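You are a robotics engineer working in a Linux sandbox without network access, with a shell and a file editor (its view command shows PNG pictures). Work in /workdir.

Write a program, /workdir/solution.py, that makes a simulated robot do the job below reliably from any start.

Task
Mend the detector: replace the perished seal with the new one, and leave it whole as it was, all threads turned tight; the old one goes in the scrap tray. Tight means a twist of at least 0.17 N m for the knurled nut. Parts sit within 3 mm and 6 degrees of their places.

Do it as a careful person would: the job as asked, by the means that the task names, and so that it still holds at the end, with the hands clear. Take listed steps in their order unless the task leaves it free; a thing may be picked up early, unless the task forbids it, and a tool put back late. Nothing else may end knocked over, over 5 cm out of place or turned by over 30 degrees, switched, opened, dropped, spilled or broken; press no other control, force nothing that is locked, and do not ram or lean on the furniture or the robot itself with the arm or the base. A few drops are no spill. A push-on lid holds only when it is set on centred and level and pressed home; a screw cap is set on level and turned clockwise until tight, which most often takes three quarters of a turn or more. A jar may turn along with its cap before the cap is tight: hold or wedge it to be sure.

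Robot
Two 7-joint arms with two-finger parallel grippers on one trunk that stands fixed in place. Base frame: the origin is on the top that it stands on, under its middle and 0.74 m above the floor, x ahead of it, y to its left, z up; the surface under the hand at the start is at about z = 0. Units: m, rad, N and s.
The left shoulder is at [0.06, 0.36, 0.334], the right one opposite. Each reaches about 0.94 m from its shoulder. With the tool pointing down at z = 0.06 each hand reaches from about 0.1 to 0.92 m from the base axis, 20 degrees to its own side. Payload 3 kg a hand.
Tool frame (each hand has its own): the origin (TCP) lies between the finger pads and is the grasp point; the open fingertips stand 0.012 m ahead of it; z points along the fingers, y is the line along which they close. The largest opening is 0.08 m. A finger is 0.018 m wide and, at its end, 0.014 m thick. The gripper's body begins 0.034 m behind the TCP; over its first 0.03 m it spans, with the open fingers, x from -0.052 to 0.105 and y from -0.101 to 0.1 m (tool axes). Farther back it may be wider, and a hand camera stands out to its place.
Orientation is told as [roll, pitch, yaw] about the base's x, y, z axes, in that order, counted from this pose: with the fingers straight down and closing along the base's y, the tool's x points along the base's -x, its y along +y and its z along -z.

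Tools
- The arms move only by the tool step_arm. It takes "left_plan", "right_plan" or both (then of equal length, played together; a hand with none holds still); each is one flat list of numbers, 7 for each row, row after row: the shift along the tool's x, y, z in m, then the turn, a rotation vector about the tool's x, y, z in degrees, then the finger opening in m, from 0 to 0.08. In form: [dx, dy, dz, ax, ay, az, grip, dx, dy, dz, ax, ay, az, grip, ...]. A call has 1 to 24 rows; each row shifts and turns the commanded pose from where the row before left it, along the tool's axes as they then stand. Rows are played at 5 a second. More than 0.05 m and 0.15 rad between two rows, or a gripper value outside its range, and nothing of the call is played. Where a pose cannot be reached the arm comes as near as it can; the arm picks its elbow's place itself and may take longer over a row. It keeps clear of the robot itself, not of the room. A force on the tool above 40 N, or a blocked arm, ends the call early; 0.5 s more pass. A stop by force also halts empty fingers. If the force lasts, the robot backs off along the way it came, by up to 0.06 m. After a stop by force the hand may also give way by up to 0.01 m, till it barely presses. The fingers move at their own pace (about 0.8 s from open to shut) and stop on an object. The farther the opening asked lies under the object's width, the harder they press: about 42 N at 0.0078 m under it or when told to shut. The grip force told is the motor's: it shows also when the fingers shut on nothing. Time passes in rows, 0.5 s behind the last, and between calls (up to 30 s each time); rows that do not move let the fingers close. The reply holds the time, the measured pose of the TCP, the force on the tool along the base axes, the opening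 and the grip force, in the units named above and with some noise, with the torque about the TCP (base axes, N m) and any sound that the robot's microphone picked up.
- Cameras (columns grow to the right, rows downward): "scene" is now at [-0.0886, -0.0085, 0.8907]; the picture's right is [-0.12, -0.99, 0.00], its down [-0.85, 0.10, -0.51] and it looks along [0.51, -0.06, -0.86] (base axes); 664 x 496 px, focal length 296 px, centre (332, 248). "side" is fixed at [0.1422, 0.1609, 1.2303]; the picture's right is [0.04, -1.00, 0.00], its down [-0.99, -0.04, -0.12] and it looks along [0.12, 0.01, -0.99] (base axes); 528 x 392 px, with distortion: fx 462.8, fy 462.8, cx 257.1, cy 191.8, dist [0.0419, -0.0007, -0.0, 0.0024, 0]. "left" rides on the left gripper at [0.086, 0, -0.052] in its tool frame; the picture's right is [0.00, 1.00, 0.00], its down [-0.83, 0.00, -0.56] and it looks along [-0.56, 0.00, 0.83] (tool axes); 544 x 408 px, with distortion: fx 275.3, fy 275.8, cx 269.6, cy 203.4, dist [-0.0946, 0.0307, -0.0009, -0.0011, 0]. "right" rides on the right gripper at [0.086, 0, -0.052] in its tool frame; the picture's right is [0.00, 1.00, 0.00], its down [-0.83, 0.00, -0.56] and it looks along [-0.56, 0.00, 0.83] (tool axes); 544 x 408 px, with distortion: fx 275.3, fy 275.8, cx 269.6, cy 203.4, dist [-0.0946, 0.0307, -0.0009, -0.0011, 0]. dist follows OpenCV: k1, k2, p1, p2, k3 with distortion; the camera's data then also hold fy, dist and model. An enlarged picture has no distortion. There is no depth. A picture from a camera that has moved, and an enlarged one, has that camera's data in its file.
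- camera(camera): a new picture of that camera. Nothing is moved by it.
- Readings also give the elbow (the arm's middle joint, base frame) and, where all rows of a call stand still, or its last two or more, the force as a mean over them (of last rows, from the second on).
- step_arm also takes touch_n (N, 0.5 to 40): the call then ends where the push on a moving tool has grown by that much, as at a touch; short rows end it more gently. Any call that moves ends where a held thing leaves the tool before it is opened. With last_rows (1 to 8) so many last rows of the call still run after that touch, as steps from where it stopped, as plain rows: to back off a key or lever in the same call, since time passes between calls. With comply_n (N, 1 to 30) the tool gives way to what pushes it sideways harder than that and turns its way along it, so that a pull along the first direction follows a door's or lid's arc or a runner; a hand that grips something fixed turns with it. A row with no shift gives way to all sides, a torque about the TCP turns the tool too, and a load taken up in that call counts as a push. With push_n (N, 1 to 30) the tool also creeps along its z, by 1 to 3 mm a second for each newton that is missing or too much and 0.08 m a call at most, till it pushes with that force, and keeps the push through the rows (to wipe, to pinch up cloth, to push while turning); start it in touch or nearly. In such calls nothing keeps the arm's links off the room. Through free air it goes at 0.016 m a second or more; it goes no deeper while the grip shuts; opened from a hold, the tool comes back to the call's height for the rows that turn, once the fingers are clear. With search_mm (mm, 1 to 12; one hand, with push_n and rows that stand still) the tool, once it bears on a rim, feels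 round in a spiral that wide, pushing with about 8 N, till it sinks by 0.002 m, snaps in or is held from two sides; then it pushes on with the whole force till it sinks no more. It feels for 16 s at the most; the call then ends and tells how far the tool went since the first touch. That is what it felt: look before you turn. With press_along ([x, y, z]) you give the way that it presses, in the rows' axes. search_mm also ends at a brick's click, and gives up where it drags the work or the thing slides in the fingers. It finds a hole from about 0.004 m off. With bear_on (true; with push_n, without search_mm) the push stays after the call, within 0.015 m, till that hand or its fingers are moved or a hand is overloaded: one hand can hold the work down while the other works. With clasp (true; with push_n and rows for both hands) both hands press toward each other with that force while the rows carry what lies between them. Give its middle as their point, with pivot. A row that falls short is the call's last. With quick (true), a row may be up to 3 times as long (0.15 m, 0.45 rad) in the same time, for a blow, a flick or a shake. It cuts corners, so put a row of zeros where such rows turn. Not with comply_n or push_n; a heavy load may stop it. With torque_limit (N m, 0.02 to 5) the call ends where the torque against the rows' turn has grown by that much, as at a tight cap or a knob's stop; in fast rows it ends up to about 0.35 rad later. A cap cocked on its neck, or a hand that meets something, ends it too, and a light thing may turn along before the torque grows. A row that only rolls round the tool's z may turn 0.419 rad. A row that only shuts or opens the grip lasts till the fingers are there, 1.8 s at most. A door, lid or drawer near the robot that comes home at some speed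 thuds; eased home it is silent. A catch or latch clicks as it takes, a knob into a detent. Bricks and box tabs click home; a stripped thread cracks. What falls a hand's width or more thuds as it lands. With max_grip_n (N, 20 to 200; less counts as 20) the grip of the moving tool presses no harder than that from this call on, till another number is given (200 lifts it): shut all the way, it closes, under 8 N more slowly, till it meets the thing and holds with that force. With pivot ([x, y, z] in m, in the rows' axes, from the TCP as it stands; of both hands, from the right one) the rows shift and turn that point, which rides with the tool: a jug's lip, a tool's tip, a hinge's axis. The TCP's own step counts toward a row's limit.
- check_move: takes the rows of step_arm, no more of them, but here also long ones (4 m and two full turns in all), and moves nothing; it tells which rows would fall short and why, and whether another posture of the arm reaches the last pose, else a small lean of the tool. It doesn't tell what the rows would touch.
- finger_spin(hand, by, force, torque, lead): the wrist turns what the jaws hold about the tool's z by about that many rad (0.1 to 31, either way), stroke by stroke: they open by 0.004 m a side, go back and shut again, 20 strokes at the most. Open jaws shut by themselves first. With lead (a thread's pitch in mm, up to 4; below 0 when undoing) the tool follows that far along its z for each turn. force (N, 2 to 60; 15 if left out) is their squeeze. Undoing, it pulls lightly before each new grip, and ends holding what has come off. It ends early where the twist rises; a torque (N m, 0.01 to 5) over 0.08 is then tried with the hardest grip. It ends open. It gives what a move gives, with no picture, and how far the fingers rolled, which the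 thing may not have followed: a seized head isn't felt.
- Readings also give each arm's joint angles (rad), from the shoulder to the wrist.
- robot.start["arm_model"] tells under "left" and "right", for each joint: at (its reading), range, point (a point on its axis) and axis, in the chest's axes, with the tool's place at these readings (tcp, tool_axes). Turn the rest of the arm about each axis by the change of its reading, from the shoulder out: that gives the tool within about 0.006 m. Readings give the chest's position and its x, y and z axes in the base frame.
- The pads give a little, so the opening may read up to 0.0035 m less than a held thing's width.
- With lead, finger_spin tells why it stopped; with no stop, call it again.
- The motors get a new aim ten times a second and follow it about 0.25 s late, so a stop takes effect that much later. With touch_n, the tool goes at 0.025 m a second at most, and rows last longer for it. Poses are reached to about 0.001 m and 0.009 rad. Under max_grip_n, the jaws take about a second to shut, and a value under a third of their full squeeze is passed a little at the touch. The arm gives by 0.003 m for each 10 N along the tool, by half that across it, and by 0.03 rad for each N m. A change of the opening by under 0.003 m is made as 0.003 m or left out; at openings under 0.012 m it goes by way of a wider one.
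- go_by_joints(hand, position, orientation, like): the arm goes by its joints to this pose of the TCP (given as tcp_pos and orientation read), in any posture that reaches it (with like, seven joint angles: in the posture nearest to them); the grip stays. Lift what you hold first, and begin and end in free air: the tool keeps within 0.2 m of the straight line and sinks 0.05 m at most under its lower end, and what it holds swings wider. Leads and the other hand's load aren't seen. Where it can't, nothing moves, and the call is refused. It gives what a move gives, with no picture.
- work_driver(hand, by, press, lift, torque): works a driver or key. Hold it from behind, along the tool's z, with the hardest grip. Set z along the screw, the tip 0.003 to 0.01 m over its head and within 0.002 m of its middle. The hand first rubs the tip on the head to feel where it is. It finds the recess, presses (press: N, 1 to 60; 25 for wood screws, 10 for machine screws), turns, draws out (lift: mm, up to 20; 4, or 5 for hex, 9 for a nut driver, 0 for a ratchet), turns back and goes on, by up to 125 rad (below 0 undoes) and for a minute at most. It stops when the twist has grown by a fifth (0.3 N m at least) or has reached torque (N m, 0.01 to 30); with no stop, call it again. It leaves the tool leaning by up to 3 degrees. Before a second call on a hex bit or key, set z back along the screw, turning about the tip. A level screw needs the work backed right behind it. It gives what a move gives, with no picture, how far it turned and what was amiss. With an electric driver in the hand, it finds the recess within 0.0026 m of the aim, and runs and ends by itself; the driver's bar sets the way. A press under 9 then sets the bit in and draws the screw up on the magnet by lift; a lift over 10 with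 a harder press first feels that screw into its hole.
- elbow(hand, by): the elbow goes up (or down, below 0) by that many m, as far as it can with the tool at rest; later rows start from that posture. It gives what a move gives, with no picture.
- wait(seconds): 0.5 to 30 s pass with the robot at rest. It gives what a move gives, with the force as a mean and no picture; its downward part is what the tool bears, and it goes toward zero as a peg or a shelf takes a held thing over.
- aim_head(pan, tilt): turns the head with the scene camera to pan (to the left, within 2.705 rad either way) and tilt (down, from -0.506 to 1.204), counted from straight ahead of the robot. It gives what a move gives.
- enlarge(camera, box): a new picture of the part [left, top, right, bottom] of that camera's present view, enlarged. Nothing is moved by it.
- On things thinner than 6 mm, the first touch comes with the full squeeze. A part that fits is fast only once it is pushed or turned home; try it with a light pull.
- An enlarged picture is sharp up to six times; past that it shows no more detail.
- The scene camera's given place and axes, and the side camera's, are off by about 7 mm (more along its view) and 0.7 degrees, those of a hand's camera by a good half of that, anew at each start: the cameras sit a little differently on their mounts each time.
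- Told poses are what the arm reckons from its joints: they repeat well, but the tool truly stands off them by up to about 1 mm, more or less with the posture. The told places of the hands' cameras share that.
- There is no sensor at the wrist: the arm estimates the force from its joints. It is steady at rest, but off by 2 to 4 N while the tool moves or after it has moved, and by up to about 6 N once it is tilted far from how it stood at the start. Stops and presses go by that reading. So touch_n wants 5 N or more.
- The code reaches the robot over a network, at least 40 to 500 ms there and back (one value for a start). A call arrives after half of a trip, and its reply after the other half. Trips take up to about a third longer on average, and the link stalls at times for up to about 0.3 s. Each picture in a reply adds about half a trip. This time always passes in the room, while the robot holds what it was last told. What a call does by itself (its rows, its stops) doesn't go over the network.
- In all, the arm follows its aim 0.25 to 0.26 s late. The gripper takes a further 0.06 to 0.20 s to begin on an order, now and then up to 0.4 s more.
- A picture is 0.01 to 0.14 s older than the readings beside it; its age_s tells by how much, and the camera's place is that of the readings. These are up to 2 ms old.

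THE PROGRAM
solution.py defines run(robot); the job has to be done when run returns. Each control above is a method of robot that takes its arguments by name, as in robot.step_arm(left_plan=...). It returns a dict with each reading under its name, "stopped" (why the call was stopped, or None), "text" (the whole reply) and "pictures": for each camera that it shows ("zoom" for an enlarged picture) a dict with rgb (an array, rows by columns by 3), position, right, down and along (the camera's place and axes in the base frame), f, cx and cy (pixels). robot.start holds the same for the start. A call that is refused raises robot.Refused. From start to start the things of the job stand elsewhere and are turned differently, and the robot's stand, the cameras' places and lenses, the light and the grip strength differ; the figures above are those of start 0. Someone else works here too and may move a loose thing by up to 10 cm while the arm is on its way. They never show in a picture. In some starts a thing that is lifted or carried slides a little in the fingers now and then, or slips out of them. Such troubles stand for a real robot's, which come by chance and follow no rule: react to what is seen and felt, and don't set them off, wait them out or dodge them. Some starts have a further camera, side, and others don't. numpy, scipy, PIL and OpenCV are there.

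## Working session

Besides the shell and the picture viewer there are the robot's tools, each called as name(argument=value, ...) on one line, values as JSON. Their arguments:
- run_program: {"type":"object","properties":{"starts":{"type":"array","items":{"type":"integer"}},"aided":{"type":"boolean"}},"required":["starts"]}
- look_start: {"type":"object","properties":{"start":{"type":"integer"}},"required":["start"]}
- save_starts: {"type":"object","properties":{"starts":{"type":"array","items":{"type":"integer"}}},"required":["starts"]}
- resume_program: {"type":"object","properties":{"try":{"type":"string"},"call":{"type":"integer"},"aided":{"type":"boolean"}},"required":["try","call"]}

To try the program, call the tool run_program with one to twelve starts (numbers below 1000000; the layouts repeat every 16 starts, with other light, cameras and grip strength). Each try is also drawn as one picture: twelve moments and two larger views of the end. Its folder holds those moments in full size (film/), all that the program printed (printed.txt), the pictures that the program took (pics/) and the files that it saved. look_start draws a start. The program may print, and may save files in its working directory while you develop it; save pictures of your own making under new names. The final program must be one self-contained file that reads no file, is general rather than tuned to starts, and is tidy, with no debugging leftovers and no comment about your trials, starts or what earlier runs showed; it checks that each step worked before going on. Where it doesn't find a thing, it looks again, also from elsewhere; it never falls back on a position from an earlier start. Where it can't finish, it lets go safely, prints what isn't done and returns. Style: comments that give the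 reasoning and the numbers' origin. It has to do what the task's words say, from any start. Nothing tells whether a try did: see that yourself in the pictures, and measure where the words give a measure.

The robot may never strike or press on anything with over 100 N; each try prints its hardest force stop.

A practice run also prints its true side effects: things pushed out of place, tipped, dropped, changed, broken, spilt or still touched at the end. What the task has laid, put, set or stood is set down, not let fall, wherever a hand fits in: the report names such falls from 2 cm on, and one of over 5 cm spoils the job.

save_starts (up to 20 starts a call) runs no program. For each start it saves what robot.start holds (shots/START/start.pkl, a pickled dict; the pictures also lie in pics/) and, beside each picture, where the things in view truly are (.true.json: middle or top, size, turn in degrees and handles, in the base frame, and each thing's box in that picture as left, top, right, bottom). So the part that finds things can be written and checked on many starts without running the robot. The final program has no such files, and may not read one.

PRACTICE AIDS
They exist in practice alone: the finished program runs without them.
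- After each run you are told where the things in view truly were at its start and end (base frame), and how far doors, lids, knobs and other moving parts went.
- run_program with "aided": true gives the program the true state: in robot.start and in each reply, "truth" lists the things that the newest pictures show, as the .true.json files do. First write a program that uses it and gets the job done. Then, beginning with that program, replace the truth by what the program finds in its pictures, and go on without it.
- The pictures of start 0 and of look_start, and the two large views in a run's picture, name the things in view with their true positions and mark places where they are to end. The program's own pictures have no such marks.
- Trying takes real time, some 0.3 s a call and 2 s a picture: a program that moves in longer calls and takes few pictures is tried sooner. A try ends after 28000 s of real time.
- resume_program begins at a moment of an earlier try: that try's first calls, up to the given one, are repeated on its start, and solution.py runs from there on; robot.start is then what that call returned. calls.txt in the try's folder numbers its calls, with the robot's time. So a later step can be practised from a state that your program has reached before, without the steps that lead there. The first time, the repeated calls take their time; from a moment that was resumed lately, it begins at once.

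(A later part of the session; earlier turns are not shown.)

```bash
cd /workdir && ls && wc -l src/* && cat src/a_parts.py src/b_seeing.py
```

```text
build.sh
dev
exp
lg.sh
mk.sh
mont.py
old
pics
pm.sh
runs
shots
show_truth.py
solution.py
src
start0
t
  183 src/a_parts.py
  200 src/b_seeing.py
  295 src/c_moving.py
  818 src/d_job.py
 1496 total
"""Change the foam detector's seal with the right arm.

Order of work: nuts off, vent head off, sight tube (with its gasket) off, perished seal
into the scrap tray, new seal on, tube on, head on, nuts on and tight.

Lengths are in m and angles in degrees. The parts' sizes were measured on the parts, the
hand's are from the robot's description. Where things are comes from the pictures alone.
"""
import contextlib
from dataclasses import dataclass, field, replace

import cv2
import numpy as np
from scipy.optimize import least_squares
from scipy.spatial.transform import Rotation

UP = np.array([0.0, 0.0, 1.0])
DOWNWARD = np.diag([-1.0, 1.0, -1.0])       # the tool's axes at roll = pitch = yaw = 0


def heading(yaw):
    """The level unit vector at this angle from the base's x."""
    return np.array([np.cos(np.radians(yaw)), np.sin(np.radians(yaw)), 0.0])


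def turned(roll=0.0, pitch=0.0, yaw=0.0):
    return Rotation.from_euler("xyz", [roll, pitch, yaw], degrees=True).as_matrix()


def at_height(place, z):
    return np.array([place[0], place[1], z])


def apart(a, b):
    """The level distance between two places."""
    return float(np.hypot(a[0] - b[0], a[1] - b[1]))


def nearest_angle(angle, to, period=360):
    return angle + period * np.round((to - angle) / period)


def grid(centre, half, cell, z):
    """A level square of points, rows along y and columns along x."""
    steps = np.arange(-round(half / cell), round(half / cell) + 1) * cell
    x, y = np.meshgrid(centre[0] + steps, centre[1] + steps)
    return np.stack([x, y, np.full_like(x, z)], axis=-1)


def ramp(value, low, high):
    return np.clip((value - low) / (high - low), 0, 1)


# ------------------------------------------------------------------------- the parts

STUD = 0.041                                # each stud's distance from the detector's axis
STUD_TOP = 0.170
FLOAT_TOP = 0.104
TRAY_FLOOR = 0.004


def circle(radius, z, x=0.0, side=False, count=48):
    """Edge points as rows of (place, tangent, normal of the face that shows the edge)."""
    out = np.array([heading(a) for a in np.arange(count) * 360 / count])
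    return np.stack([radius * out + [x, 0, z], np.cross(UP, out),
                     out if side else 0 * out + UP], axis=1)


def rectangle(length, width, z, side=False, corner=0.002):
    rows = []
    for yaw in (0, 90, 180, 270):
        reach, half = (length / 2, width / 2) if yaw % 180 == 0 else (width / 2, length / 2)
        out, along = heading(yaw), heading(yaw + 90)
        rows += [[reach * out + s * along + z * UP, along, out if side else UP]
                 for s in np.linspace(corner - half, half - corner, 24)]
    return np.array(rows)


def ring(inner, outer):
    return lambda x, y: (np.hypot(x, y) >= inner) & (np.hypot(x, y) <= outer)


def border(length, width, inner, outer):
    """The strip that lies between two distances outside a rectangle (inside it below 0)."""
    def test(x, y):
        beyond = np.maximum(abs(x) - length / 2, abs(y) - width / 2)
        return (beyond >= inner) & (beyond <= outer)
    return test


@dataclass(frozen=True, eq=False)
class Kind:
    """What a thing looks like and how it is held; its origin is the middle of its foot."""
    radius: float               # of a circle round it
    height: float
    colour: str                 # of its top face
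    face_z: float               # that face's height
    face: object                # (x, y) -> where the colour is
    around: object              # (x, y) -> where it is not
    edges: np.ndarray
    round: bool = True
    soft: bool = False
    seat: float = 0.0           # the height of its foot in the whole detector
    hold_z: float = 0.0         # the TCP's height over its foot
    width: float = 0.0          # what the opening reads when it is held
    shut: float = 0.0           # the opening asked to hold it
    opening: float = 0.0        # the opening that passes it


def _brass_tops(x, y, grow=0.0):
    return (np.hypot(abs(x) - STUD, y) < 0.011 + grow) | (np.hypot(x, y) < 0.007 + grow)


def _tipped(edges, pitch, shift):
    rows = edges @ turned(pitch=pitch).T
    rows[:, 0] += shift
    return rows


# The fingertips stand 0.012 ahead of the TCP, so hold_z of 0.013 and more keeps them off
# the face that the part stands on. Rigid parts are asked 5 to 8 mm under their width.
NUT = Kind(0.0125, 0.016, "brass", 0.016, ring(0.005, 0.011), ring(0.021, 0.027),
           np.concatenate([circle(0.0122, 0.016), circle(0.0037, 0.016, count=32)]),
           seat=0.155, hold_z=0.0165, width=0.024, shut=0.019, opening=0.042)
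# A nut that has fallen may lie with its hub up, or on its side with the hub along its yaw.
NUT_OVER = replace(NUT, edges=np.concatenate([circle(0.0122, 0.012), circle(0.007, 0.016, count=32),
                                              circle(0.0037, 0.016, count=32)]))
_KNURL = np.concatenate([circle(0.0122, 0.004, side=True), circle(0.0122, 0.016, side=True)])
NUT_ON_SIDE = replace(NUT, round=False, height=0.024, edges=np.concatenate(
    [_tipped(np.concatenate([NUT.edges, _KNURL]), -90, [0.010, 0, 0.012]),
     _tipped(NUT_OVER.edges, 90, [-0.006, 0, 0.012])]))
HEAD = Kind(0.060, 0.042, "grey", 0.012,
            lambda x, y: border(0.108, 0.052, -1, -0.003)(x, y) & (np.hypot(x, y) > 0.02),
            border(0.108, 0.052, 0.008, 0.018),
            np.concatenate([rectangle(0.108, 0.052, 0.012), rectangle(0.108, 0.052, 0, True),
                            circle(0.0038, 0.012, STUD, count=16),
                            circle(0.0038, 0.012, -STUD, count=16),
                            circle(0.0078, 0.0415, count=32)]),
            round=False, seat=0.143, hold_z=0.013, width=0.0515, shut=0.044, opening=0.072)
# The tube is held well under its loose gasket, with the palm 0.006 over that.
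TUBE = Kind(0.025, 0.089, "red", 0.089, ring(0.014, 0.024), ring(0.036, 0.044),
            np.concatenate([circle(0.025, 0.089), circle(0.013, 0.089),
                            circle(0.025, 0.080, side=True), circle(0.025, 0, side=True)]),
            seat=0.054, hold_z=0.061, width=0.0496, shut=0.044, opening=0.072)
_RING_EDGES = np.concatenate([circle(0.027, 0.012), circle(0.021, 0.012),
                              circle(0.027, 0, side=True)])
# A seal squashes to an oval. At these openings it pushes back with 3 N, enough to carry it,
# and its hole stays wide enough to find the float's domed top.
NEW_SEAL = Kind(0.027, 0.012, "blue", 0.012, ring(0.021, 0.027),
                lambda x, y: ring(0, 0.009)(x, y) | ring(0.038, 0.044)(x, y), _RING_EDGES,
                soft=True, seat=0.042, hold_z=0.0145, width=0.0365, shut=0.037, opening=0.072)
OLD_SEAL = Kind(0.027, 0.012, "tan", 0.012, NEW_SEAL.face, NEW_SEAL.around, _RING_EDGES,
                soft=True, seat=0.042, hold_z=0.0145, width=0.0363, shut=0.036, opening=0.068)
TRAY = Kind(0.089, 0.022, "grey", 0.018, border(0.140, 0.110, -1, -0.006),
            border(0.140, 0.110, 0.008, 0.022), rectangle(0.140, 0.110, 0.022, corner=0.012),
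            round=False)
# The whole detector shows as three brass discs in a row on the black head.
DETECTOR = Kind(0.060, 0.185, "brass", 0.174, _brass_tops,
                lambda x, y: border(0.108, 0.052, -1, 0.004)(x, y) & ~_brass_tops(x, y, 0.007),
                np.concatenate([circle(r, 0.171, x, count=32) for r in (0.0122, 0.0037)
                                for x in (STUD, -STUD)] + [circle(0.0078, 0.1845, count=32)]),
                round=False)


@dataclass(eq=False)
class Thing:
    name: str
    kind: Kind
    place: np.ndarray = field(default_factory=lambda: np.zeros(3))
    yaw: float = 0.0
    score: float = 0.0          # how well it matched in the picture, 0 to 1
    home: np.ndarray = None     # a part's place in the whole detector

    @property
    def on_detector(self):
        return self.place[2] > 0.03

    def face_points(self):
        """Points all over its top face."""
        x, y, _ = grid((0, 0), self.kind.radius, self.kind.radius / 12, 0).reshape(-1, 3).T
        face = np.outer(x, heading(self.yaw)) + np.outer(y, heading(self.yaw + 90))
        return face[self.kind.face(x, y)] + self.place + self.kind.face_z * UP


# ---------------------------------------------------------------------------- seeing

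def sample(image, pixels):
    """The image's values at an array of (column, row), zero outside it."""
    flat = pixels.reshape(-1, 2).astype(np.float32)
    padded = np.pad(flat, ((0, -len(flat) % 1024), (0, 0))).reshape(-1, 1024, 2)  # remap's limit
    values = cv2.remap(image, padded, None, cv2.INTER_LINEAR)
    return values.reshape(-1, *image.shape[2:])[:len(flat)].reshape(
        pixels.shape[:-1] + image.shape[2:])


class View:
    """One picture without distortion, with its camera."""

    def __init__(self, picture, table=None):
        self.told_axes = Rotation.from_matrix(
            np.array([picture[k] for k in ("right", "down", "along")], float)).as_matrix()
        self.told_place = np.array(picture["position"], float)
        self.focal, self.middle = picture["f"], np.array([picture["cx"], picture["cy"]])
        self.set_mount(np.zeros(6))
        rgb = cv2.GaussianBlur(np.asarray(picture["rgb"], np.float32), (0, 0), 0.8)
        # Ratios of the channels do not change with shade. Edges are judged on a flatter
        # logarithm, since the grain would rule in the dark.
        logs = np.log(rgb + 2)
        self.warm, self.gold = logs[..., 0] - logs[..., 1], logs[..., 1] - logs[..., 2]
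        self.light = logs[..., 1]
        self.tones = np.log(rgb + 15)
        self.open = np.ones(rgb.shape[:2], np.float32)      # 0 where the fingers are
        self.table = table                                  # the bare top's warm, gold, light

    def set_mount(self, mount, shift=0.0):
        """Correct the told camera by its mount's error, a shift and a turn (rad) in its own
        axes, and by a shift in the base frame."""
        self.axes = Rotation.from_rotvec(mount[3:]).as_matrix() @ self.told_axes
        self.place = self.told_place + mount[:3] @ self.told_axes + shift

    def pixel(self, points):
        local = (points - self.place) @ self.axes.T
        return self.middle + self.focal * local[..., :2] / np.maximum(local[..., 2:], 1e-3)

    def hide(self, corners):
        hull = cv2.convexHull(np.clip(self.pixel(corners), -4000, 4000).astype(np.int32))
        cv2.fillConvexPoly(self.open, hull, 0.0)

    def learn_table(self):
        """Most of what lies in front of the robot is bare top, so the median is its colour."""
        pixels = self.pixel(grid((0.33, 0), 0.3, 0.01, 0))
        seen = pixels[sample(self.open, pixels) > 0.99]
        self.table = [np.median(sample(m, seen)) for m in (self.warm, self.gold, self.light)]

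    def colour(self, name):
        """How surely each pixel has this colour. The bounds leave room for a camera's cast
        (about 0.1 in warm and gold) and for brass that glare has washed out."""
        warm, gold = self.warm - self.table[0], self.gold - self.table[1]
        blue = ramp(-self.warm - self.gold, 0.3, 0.7)
        not_orange = ramp(self.warm, 0.72, 0.58)
        return {
            "blue": lambda: blue,
            "red": lambda: ramp(self.warm - self.gold, 0.4, 0.7),
            "orange": lambda: ramp(self.gold, 0.5, 0.8) * (1 - not_orange),
            "brass": lambda: ramp(self.gold - self.warm, 0.15, 0.4) * not_orange,
            "tan": lambda: ramp(gold, 0.04, 0.12) * ramp(gold, 0.6, 0.45) * not_orange,
            "grey": lambda: ramp(-warm - gold, 0.1, 0.26) * (1 - blue),
            "table": lambda: (ramp(np.hypot(warm, 0.7 * gold), 0.22, 0.14)
                              * ramp(self.light - self.table[2], 0.85, 0.7)),
        }[name]().astype(np.float32)

    def share(self, name, points):
        """The share of these points that has this colour; up to half may be out of view."""
        pixels = self.pixel(points)
        seen = sample(self.open, pixels)
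        return float((sample(self.colour(name), pixels) * seen).mean() / max(seen.mean(), 0.5))

    def spot(self, kind, near, reach, foot=0.0, count=4):
        """Where within reach the colours suit a thing that stands on this height, best
        first: the picture is redrawn from above at the height of the thing's top face."""
        cell = min(0.004, kind.radius / 8)
        points = grid(near, reach + kind.radius + 0.03, cell, foot + kind.face_z)
        pixels = self.pixel(points)
        seen = (sample(self.open, pixels) > 0.99).astype(np.float32)
        painted = sample(self.colour(kind.colour), pixels) * seen
        stamp = grid((0, 0), kind.radius + 0.022, cell, 0)
        yaws = [0] if kind.round else np.arange(0, 180, 7.5)
        scores = []
        for yaw in yaws:
            x, y = stamp @ heading(yaw), stamp @ heading(yaw + 90)
            means = []
            for region in (kind.face(x, y), kind.around(x, y)):
                kernel = (region / region.sum()).astype(np.float32)
                means.append(cv2.filter2D(painted, -1, kernel)
                             / np.maximum(cv2.filter2D(seen, -1, kernel), 0.75))
            scores.append(means[0] - means[1])
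        best, which = np.max(scores, axis=0), np.argmax(scores, axis=0)
        best[np.linalg.norm(points[..., :2] - near[:2], axis=-1) > reach] = 0
        found = []
        while len(found) < count and best.max() > 0.35:
            at = np.unravel_index(best.argmax(), best.shape)
            found.append(Thing("", kind, at_height(points[at], foot), yaws[which[at]], best[at]))
            best[np.linalg.norm(points - points[at], axis=-1) < kind.radius * 1.2] = 0
        return found

    def contrast(self, pixels, across, step):
        """How much the tones change over two steps across an edge."""
        change = sample(self.tones, pixels + step * across) - sample(self.tones, pixels - step * across)
        return np.linalg.norm(change, axis=-1)

    def fit(self, edges, place, axes, spans, frame=np.eye(3)):
        """Lay a thing's edges on the picture's, starting from this place and these axes.

        spans tells how far it may lie off along and about the frame's axes (0: not at all).
        Gives the six offsets found and the share of the edges that the picture bears out.
        """
        spans = np.array(spans, float)
        free = np.flatnonzero(spans)

        def posed(offsets, points):
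            turn = frame @ Rotation.from_rotvec(offsets[..., 3:], degrees=True).as_matrix() @ frame.T
            return (points @ np.swapaxes(turn @ axes, -1, -2)
                    + (place + offsets[..., :3] @ frame.T)[..., None, :])

        def visible(offsets):
            points, ahead, out = (posed(offsets, edges[:, 0] + e)
                                  for e in (0, 1e-4 * edges[:, 1], edges[:, 2]))
            pixels = self.pixel(points)
            across = (self.pixel(ahead) - pixels) @ [[0, 1], [-1, 0]]
            across /= np.linalg.norm(across, axis=1, keepdims=True) + 1e-12
            keep = ((np.sum((out - points) * (self.place - points), axis=1) > 0)
                    & (sample(self.open, pixels) > 0.99))
            return edges[keep, 0], pixels[keep], across[keep]

        offsets = np.zeros(6)
        points, pixels, across = visible(offsets)
        if len(points) < 24:
            return offsets, 0.0
        # First try the whole range, in steps that move the edges by 2.5 pixels.
        rates = [np.abs(np.sum((self.pixel(posed(np.eye(6)[i] * spans[i] / 100, points)) - pixels)
                               * across, axis=1)).mean() * 100 for i in free]
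        steps = [np.linspace(-1, 1, 1 + 2 * int(np.clip(r / 2.0, 1, 14))) for r in rates]
        trials = np.zeros((np.prod([len(s) for s in steps]), 6))
        trials[:, free] = np.stack(np.meshgrid(*steps), axis=-1).reshape(-1, len(free)) * spans[free]
        strength = self.contrast(self.pixel(posed(trials, points[::2])), across[::2], 2.5)
        offsets = trials[np.mean(strength / (strength + 0.3), axis=1).argmax()]
        # Then draw each edge point to the nearest strong edge, over an ever shorter way.
        for way in (5.0, 3.0, 2.0):
            points, pixels, across = visible(offsets)
            if len(points) < 24:
                return offsets, 0.0
            slides = np.linspace(-1.5, 1.5, 31) * way
            strength = self.contrast(pixels[:, None] + slides[:, None] * across[:, None],
                                     across[:, None], 1.0)
            best = (strength * np.exp(-0.5 * (slides / way) ** 2)).argmax(axis=1)
            weight = ramp(strength[np.arange(len(best)), best], 0.06, 0.2)

            def misses(values):
                offsets[free] = values * spans[free]
                moved = np.sum((self.pixel(posed(offsets, points)) - pixels) * across, axis=1)
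                return np.r_[(moved - slides[best]) * weight, 0.3 * values]

            miss = misses(least_squares(misses, offsets[free] / spans[free], loss="cauchy").x)
        return offsets, float(np.mean(weight * (abs(miss[:len(weight)]) < 1.5 * weight + 1e-9)))

    def refine(self, thing, span=0.008, turn=8.0):
        """The thing as its edges place it, taken to stand level on the same height."""
        offsets, score = self.fit(thing.kind.edges, thing.place, turned(yaw=thing.yaw),
                                  [span, span, 0, 0, 0, 0 if thing.kind.round else turn])
        return Thing(thing.name, thing.kind, thing.place + offsets[:3], thing.yaw + offsets[5], score)


def calibrate(views, detector):
    """The hand camera's mounting error and the detector's place and yaw, from pictures of the
    two nuts taken from different sides and heights: a camera error turns with the hand,
    the nuts do not. Also gives the misfit in pixels."""
    sightings = []
    for view in views:
        view.set_mount(np.zeros(6))
        rough = view.spot(DETECTOR, detector.place, 0.03, count=1)
        if not rough:
            continue
        whole = view.refine(rough[0], 0.006, 5)
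        along = heading(nearest_angle(whole.yaw, detector.yaw, 180))
        for side in (-1, 1):
            nut = view.refine(Thing("", NUT, whole.place + side * STUD * along + NUT.seat * UP), 0.004)
            if nut.score > 0.45:
                sightings.append((view, side, view.pixel(nut.place + NUT.height * UP)))
    if len(sightings) < 8:
        return np.zeros(6), detector.place, detector.yaw, np.inf

    def misses(x):
        out = [x[:3] / 0.008, x[3:6] / 0.014]       # the told spread, 4 mm and 0.4 degrees, as 0.5 px
        for view, side, pixel in sightings:
            view.set_mount(x[:6])
            top = at_height(x[6:8], NUT.seat + NUT.height) + side * STUD * heading(x[8])
            out.append(view.pixel(top) - pixel)
        return np.concatenate(out)

    best = least_squares(misses, np.r_[np.zeros(6), detector.place[:2], detector.yaw],
                         loss="soft_l1", x_scale=[1e-3] * 8 + [1]).x
    return best[:6], at_height(best[6:8], 0), best[8], float(np.median(abs(misses(best)[6:])))
```

```bash
cd /workdir && cat src/c_moving.py
```

```text
# ---------------------------------------------------------------------------- moving

SHOULDER = np.array([0.06, -0.36, 0.0])     # the right arm's first axis
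CEILING = 0.36                              # a TCP this high clears all, with the tube in hand


class Trouble(Exception):
    """A step did not go as it should."""


class OutOfReach(Trouble):
    """The arm cannot get to a place, or there is no room for the hand."""


class Slipped(Trouble):
    """The held thing has left the fingers."""


@dataclass
class Pose:
    place: np.ndarray
    yaw: float                  # counted on past a full turn, as the wrist winds
    pitch: float = 0.0
    roll: float = 0.0

    @property
    def axes(self):
        return turned(self.roll, self.pitch, self.yaw) @ DOWNWARD

    def at(self, z):
        return Pose(at_height(self.place, z), self.yaw, self.pitch, self.roll)

    def raised(self, by):
        return self.at(self.place[2] + by)

    @property
    def angles(self):
        return np.array([self.yaw, self.pitch, self.roll])

    def mixed(self, other, share):
        return Pose(self.place + share * (other.place - self.place),
                    *(self.angles + share * (other.angles - self.angles)))

    def towards(self, other, step, turn):
        """Evenly spaced poses on the way to another, that one included."""
        count = 1 + int(max(np.linalg.norm(other.place - self.place) / step,
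                            np.abs(other.angles - self.angles).sum() / turn))
        return [self.mixed(other, (i + 1) / count) for i in range(count)]


def easy_yaw(place):
    """The yaw in the middle of the last joint's range (-209 to 119) with the hand upright."""
    return np.degrees(np.arctan2(place[1] - SHOULDER[1], place[0] - SHOULDER[0])) + 45


def box_points(xs, ys, zs, gap=0.014):
    sides = [np.linspace(a, b, 2 + int(abs(b - a) / gap)) for a, b in (xs, ys, zs)]
    points = np.stack(np.meshgrid(*sides), axis=-1).reshape(-1, 3)
    return points[((points == points.min(0)) | (points == points.max(0))).any(axis=1)]


def finger_points(opening, side):
    """One finger in the tool's axes: its pad, and its shank, which bends outward."""
    return [box_points((-0.0105, 0.0105), side * (opening / 2 + np.array(ys)), zs)
            for ys, zs in (((-0.001, 0.015), (0.013, -0.010)), ((0.003, 0.027), (-0.010, -0.040)))]


# The hand behind the fingers in the tool's axes: palm, the box on its back, the camera's
# bar and the last link. Only the faces towards the work are needed.
HAND = np.concatenate([box_points((-0.031, 0.031), (-0.101, 0.101), (-0.034, -0.047)),
                       box_points((-0.053, -0.040), (-0.035, 0.035), (-0.049, -0.086)),
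                       box_points((0.040, 0.105), (-0.022, 0.022), (-0.034, -0.047)),
                       box_points((-0.044, 0.044), (-0.044, 0.044), (-0.108, -0.220), 0.03)])


def hand_points(pose, opening):
    """Points on the hand and wrist in the base frame."""
    local = np.concatenate([HAND] + finger_points(opening, 1) + finger_points(opening, -1))
    # The wrist's housing (radius 0.05) sits 0.207 behind the TCP, 0.088 towards the arm.
    along = pose.axes[:, 2]
    back = pose.place - 0.207 * along
    arm = at_height(SHOULDER, back[2]) - back
    arm -= (arm @ along) * along
    housing = back + 0.088 * arm / (np.linalg.norm(arm) + 1e-9)
    return np.concatenate([local @ pose.axes.T + pose.place,
                           housing + box_points((-0.045, 0.045), (-0.045, 0.045), (-0.048, -0.048), 0.025)])


def row_between(last, pose, opening):
    """The row from one pose to the next, and the pose that it really ends at: the robot
    rounds each shift to 0.1 mm, which would add up over many rows."""
    shift = np.round(last.axes.T @ (pose.place - last.place), 4)
    spin = Rotation.from_matrix(last.axes.T @ pose.axes).as_rotvec(degrees=True)
    return [*shift, *spin, opening], Pose(last.place + last.axes @ shift, *pose.angles)


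class Hand:
    """The right hand, moved by poses in the base frame."""

    def __init__(self, robot):
        self.robot = robot
        self.adopt(robot.start)
        self.opening = min(self.width, 0.08)    # as last asked

    def adopt(self, reply):
        """Count on from the measured pose; the last joint tells which turn the yaw is on."""
        self.now = reply
        place = np.array(reply["right_tcp_pos"])
        self.aim = Pose(place, easy_yaw(place) - 45 - np.degrees(reply["right_joint angles"][6]))
        self.aim = self.pose                    # the commanded pose, which rows count from

    @property
    def pose(self):
        roll, pitch, yaw = np.degrees(self.now["right_orientation"])
        return Pose(np.array(self.now["right_tcp_pos"], float), nearest_angle(yaw, self.aim.yaw), pitch, roll)

    @property
    def width(self):
        return self.now["right_grip_width"]

    @property
    def grips(self):
        """Whether something is between the pads: empty jaws read 0.1 N, a soft seal 3 N."""
        return self.now["right_grip_force"] > 1.2 and self.width > 0.005

    def rows(self, poses, step, turn):
        """The rows that lead through these poses, each with the pose that it ends at."""
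        rows, last = [], self.aim
        for goal in poses:
            for pose in last.towards(goal, step, turn):
                rows.append(row_between(last, pose, self.opening))
                last = rows[-1][1]
        return rows

    def play(self, rows, **limits):
        """Play rows; False if a stop that was asked for ended them."""
        for first in range(0, len(rows), 24):
            part = rows[first:first + 24]
            self.now = self.robot.step_arm(
                right_plan=[float(v) for row, _ in part for v in row], **limits)
            stopped = self.now["stopped"]
            if stopped or "out of reach" in self.now["text"]:
                self.aim = self.aim.mixed(part[-1][1], 0.5)     # tells which turn the yaw is on
                self.aim = self.pose
                # A seal's light hold is easily taken for a loss: then it is only a stop.
                light = limits and self.grips and self.now["right_grip_force"] < 8
                if stopped and "left the" in stopped and not light:
                    raise Slipped("a part has slipped out of the fingers")
                if stopped and limits and "passed its limit" not in stopped:
                    return False
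                raise Trouble(stopped or "a pose was out of reach")
            self.aim = part[-1][1]
        # Each move ends some 0.5 mm off at random: heed only a part of that, to stop drift.
        # Further off, something has pushed the hand, and the robot counts on from there.
        pushed = np.linalg.norm(self.aim.place - self.pose.place) > 0.0013
        self.aim = self.aim.mixed(self.pose, 1.0 if pushed else 0.3)
        return True

    def go(self, *poses, step=0.04, touch=None):
        """Move through these poses by so much a row; False if a touch (N) ended it."""
        return self.play(self.rows(poses, step, 8.0), **({"touch_n": touch} if touch else {}))

    def settle(self, pose):
        """Go to a pose, and once or twice more if it is missed by more than the usual."""
        for _ in range(3):
            self.go(pose, step=0.015)
            miss = Rotation.from_matrix(self.pose.axes.T @ pose.axes).magnitude()
            if np.linalg.norm(self.pose.place - pose.place) < 0.0008 and miss < np.radians(0.7):
                return

    def feel(self, pose, step=0.005, touch=7):
        """Go up or down to a pose unless something is met; gives how far short it ends.
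        The force estimate wanders by 4 N, so a touch counts only if it comes twice at one height."""
        short = np.inf
        while not self.go(pose, step=step, touch=touch):
            before, short = short, abs(self.pose.place[2] - pose.place[2])
            if short > before - 0.001:
                return short
            step = min(step, 0.002)
        return 0.0

    def feel_in(self):
        """Press a held part that bears on a rim and circle till it sinks onto its peg."""
        self.play(2 * [([0] * 6 + [self.opening], self.aim)], push_n=8, search_mm=4)
        self.aim = self.pose

    def jaws(self, opening):
        self.opening = opening
        self.play([([0] * 6 + [opening], self.aim)])

    def twist(self, strokes, pace=24.0):
        """For each (opening, angle, rise): set the jaws, then roll anticlockwise and rise."""
        rows, last, goal = [], self.aim, self.aim
        for opening, angle, rise in strokes:
            count = int(np.ceil(abs(angle) / pace))
            rows.append(([0] * 6 + [opening], last))
            for _ in range(count):
                goal = Pose(goal.place + rise / count * UP, goal.yaw + angle / count, goal.pitch, goal.roll)
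                rows.append(row_between(last, goal, opening))
                last = rows[-1][1]
            self.opening = opening
        self.play(rows)

    def let_twist_go(self, opening):
        """Open the jaws; gives the twist (N m) that they held against a clockwise turn. The
        estimate's error changes only when the arm moves, so it drops out of this difference."""
        held = self.now["right_moment"][2]
        self.jaws(opening)
        return held - self.now["right_moment"][2]

    def can_reach(self, poses):
        plan = [float(v) for row, _ in self.rows(poses, 1.0, 80.0) for v in row]
        try:
            return "fall short" not in self.robot.check_move(right_plan=plan)["text"]
        except self.robot.Refused:
            return False

    def unwind(self):
        """From high up, go by the joints to an easy posture: elbow up, every joint mid-range."""
        place = np.array([0.35, -0.05, CEILING])
        bearing = np.radians(easy_yaw(place) - 45)
        self.adopt(self.robot.go_by_joints(
            hand="right", position=place.tolist(), orientation=[0.0, 0.0, float(np.radians(easy_yaw(place)))],
            like=[float(bearing - 0.5), -0.2, 0.5, 2.4, 0.1, 1.0, -0.8]))


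def park_left_arm(robot, work):
    """Swing the idle arm out to the left, with its shoulder's housing square to the work:
    pointing at it, the housing is in the right wrist's way."""
    model = robot.start["arm_model"]["left"]
    shoulder = model["point"][0]
    bearing = np.arctan2(work[1] - shoulder[1], work[0] - shoulder[0])
    joints = [-bearing, -0.25, bearing - 0.55, 1.8, 0.0, 1.3, 0.0]
    turn, shift = np.eye(3), np.zeros(3)
    for angle, at, axis, point in zip(joints, model["at"], model["axis"], model["point"]):
        step = Rotation.from_rotvec(np.array(axis) * (angle - at)).as_matrix()
        turn, shift = turn @ step, shift + turn @ (point - step @ point)
    chest = np.array(robot.start["chest axes"]).T
    place = chest @ (turn @ model["tcp"] + shift) + robot.start["chest position"]
    axes = chest @ turn @ np.array(model["tool_axes"]).T
    robot.go_by_joints(hand="left", position=place.tolist(), like=[float(j) for j in joints],
                       orientation=Rotation.from_matrix(axes @ DOWNWARD).as_euler("xyz").tolist())


# -------------------------------------------------------------------- room for the hand

def block_gap(points, place, yaw, half_length, half_width, radius, top):
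    """The points' distances from a block with rounded corners that stands on the table."""
    offset = points - place
    level = np.hypot(np.maximum(abs(offset @ heading(yaw)) - half_length, 0),
                     np.maximum(abs(offset @ heading(yaw + 90)) - half_width, 0))
    return np.hypot(np.maximum(level - radius, 0), np.maximum(points[..., 2] - top, 0))


def thing_gap(points, thing):
    if thing.kind is DETECTOR:      # base plate, hose barbs, body, float and the two studs
        blocks = [(0, 0.085, 0.055, 0, 0.005), (0, 0.085, 0.008, 0, 0.032),
                  (0, 0.058, 0.030, 0, 0.042), (0, 0, 0, 0.020, FLOAT_TOP),
                  (STUD, 0, 0, 0.005, STUD_TOP), (-STUD, 0, 0, 0.005, STUD_TOP)]
    elif thing.kind is HEAD:        # plate and boss
        blocks = [(0, 0.054, 0.026, 0, 0.012), (0, 0, 0, 0.013, HEAD.height)]
    elif thing.kind is TRAY:
        blocks = [(0, 0.070, 0.055, 0, TRAY.height)]
    else:
        blocks = [(0, 0, 0, thing.kind.radius, thing.kind.height)]
    return np.min([block_gap(points, thing.place + x * heading(thing.yaw), thing.yaw, a, b, r,
                             thing.place[2] + top) for x, a, b, r, top in blocks], axis=0)


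class Top:
    """Which part of the table is bare. All else, apart from the job's own things, is taken
    to be as tall as the leaflet's stand."""
    CENTRE, HALF, CELL, TALL = np.array([0.35, 0.0, 0.0]), 0.6, 0.005, 0.27

    def __init__(self):
        self.points = grid(self.CENTRE, self.HALF, self.CELL, 0)
        self.bare = np.zeros(self.points.shape[:2], bool)
        self.distance = np.zeros(self.bare.shape, np.float32)

    def add(self, view):
        pixels = view.pixel(self.points)
        self.bare |= sample(view.colour("table") * view.open, pixels) > 0.5

    def measure(self, things):
        """Work out the distances; the things' own ground and what they hide count as bare."""
        for thing in things:
            self.bare |= thing_gap(self.points, thing) < 0.03
        taken = cv2.morphologyEx((~self.bare).astype(np.uint8), cv2.MORPH_OPEN, np.ones((4, 4)))
        self.distance = cv2.distanceTransform(1 - taken, cv2.DIST_L2, 5) * self.CELL

    def gap(self, points):
        level = sample(self.distance, (points[..., :2] - self.CENTRE[:2] + self.HALF) / self.CELL)
        return np.hypot(level, np.maximum(points[..., 2] - self.TALL, 0))
```

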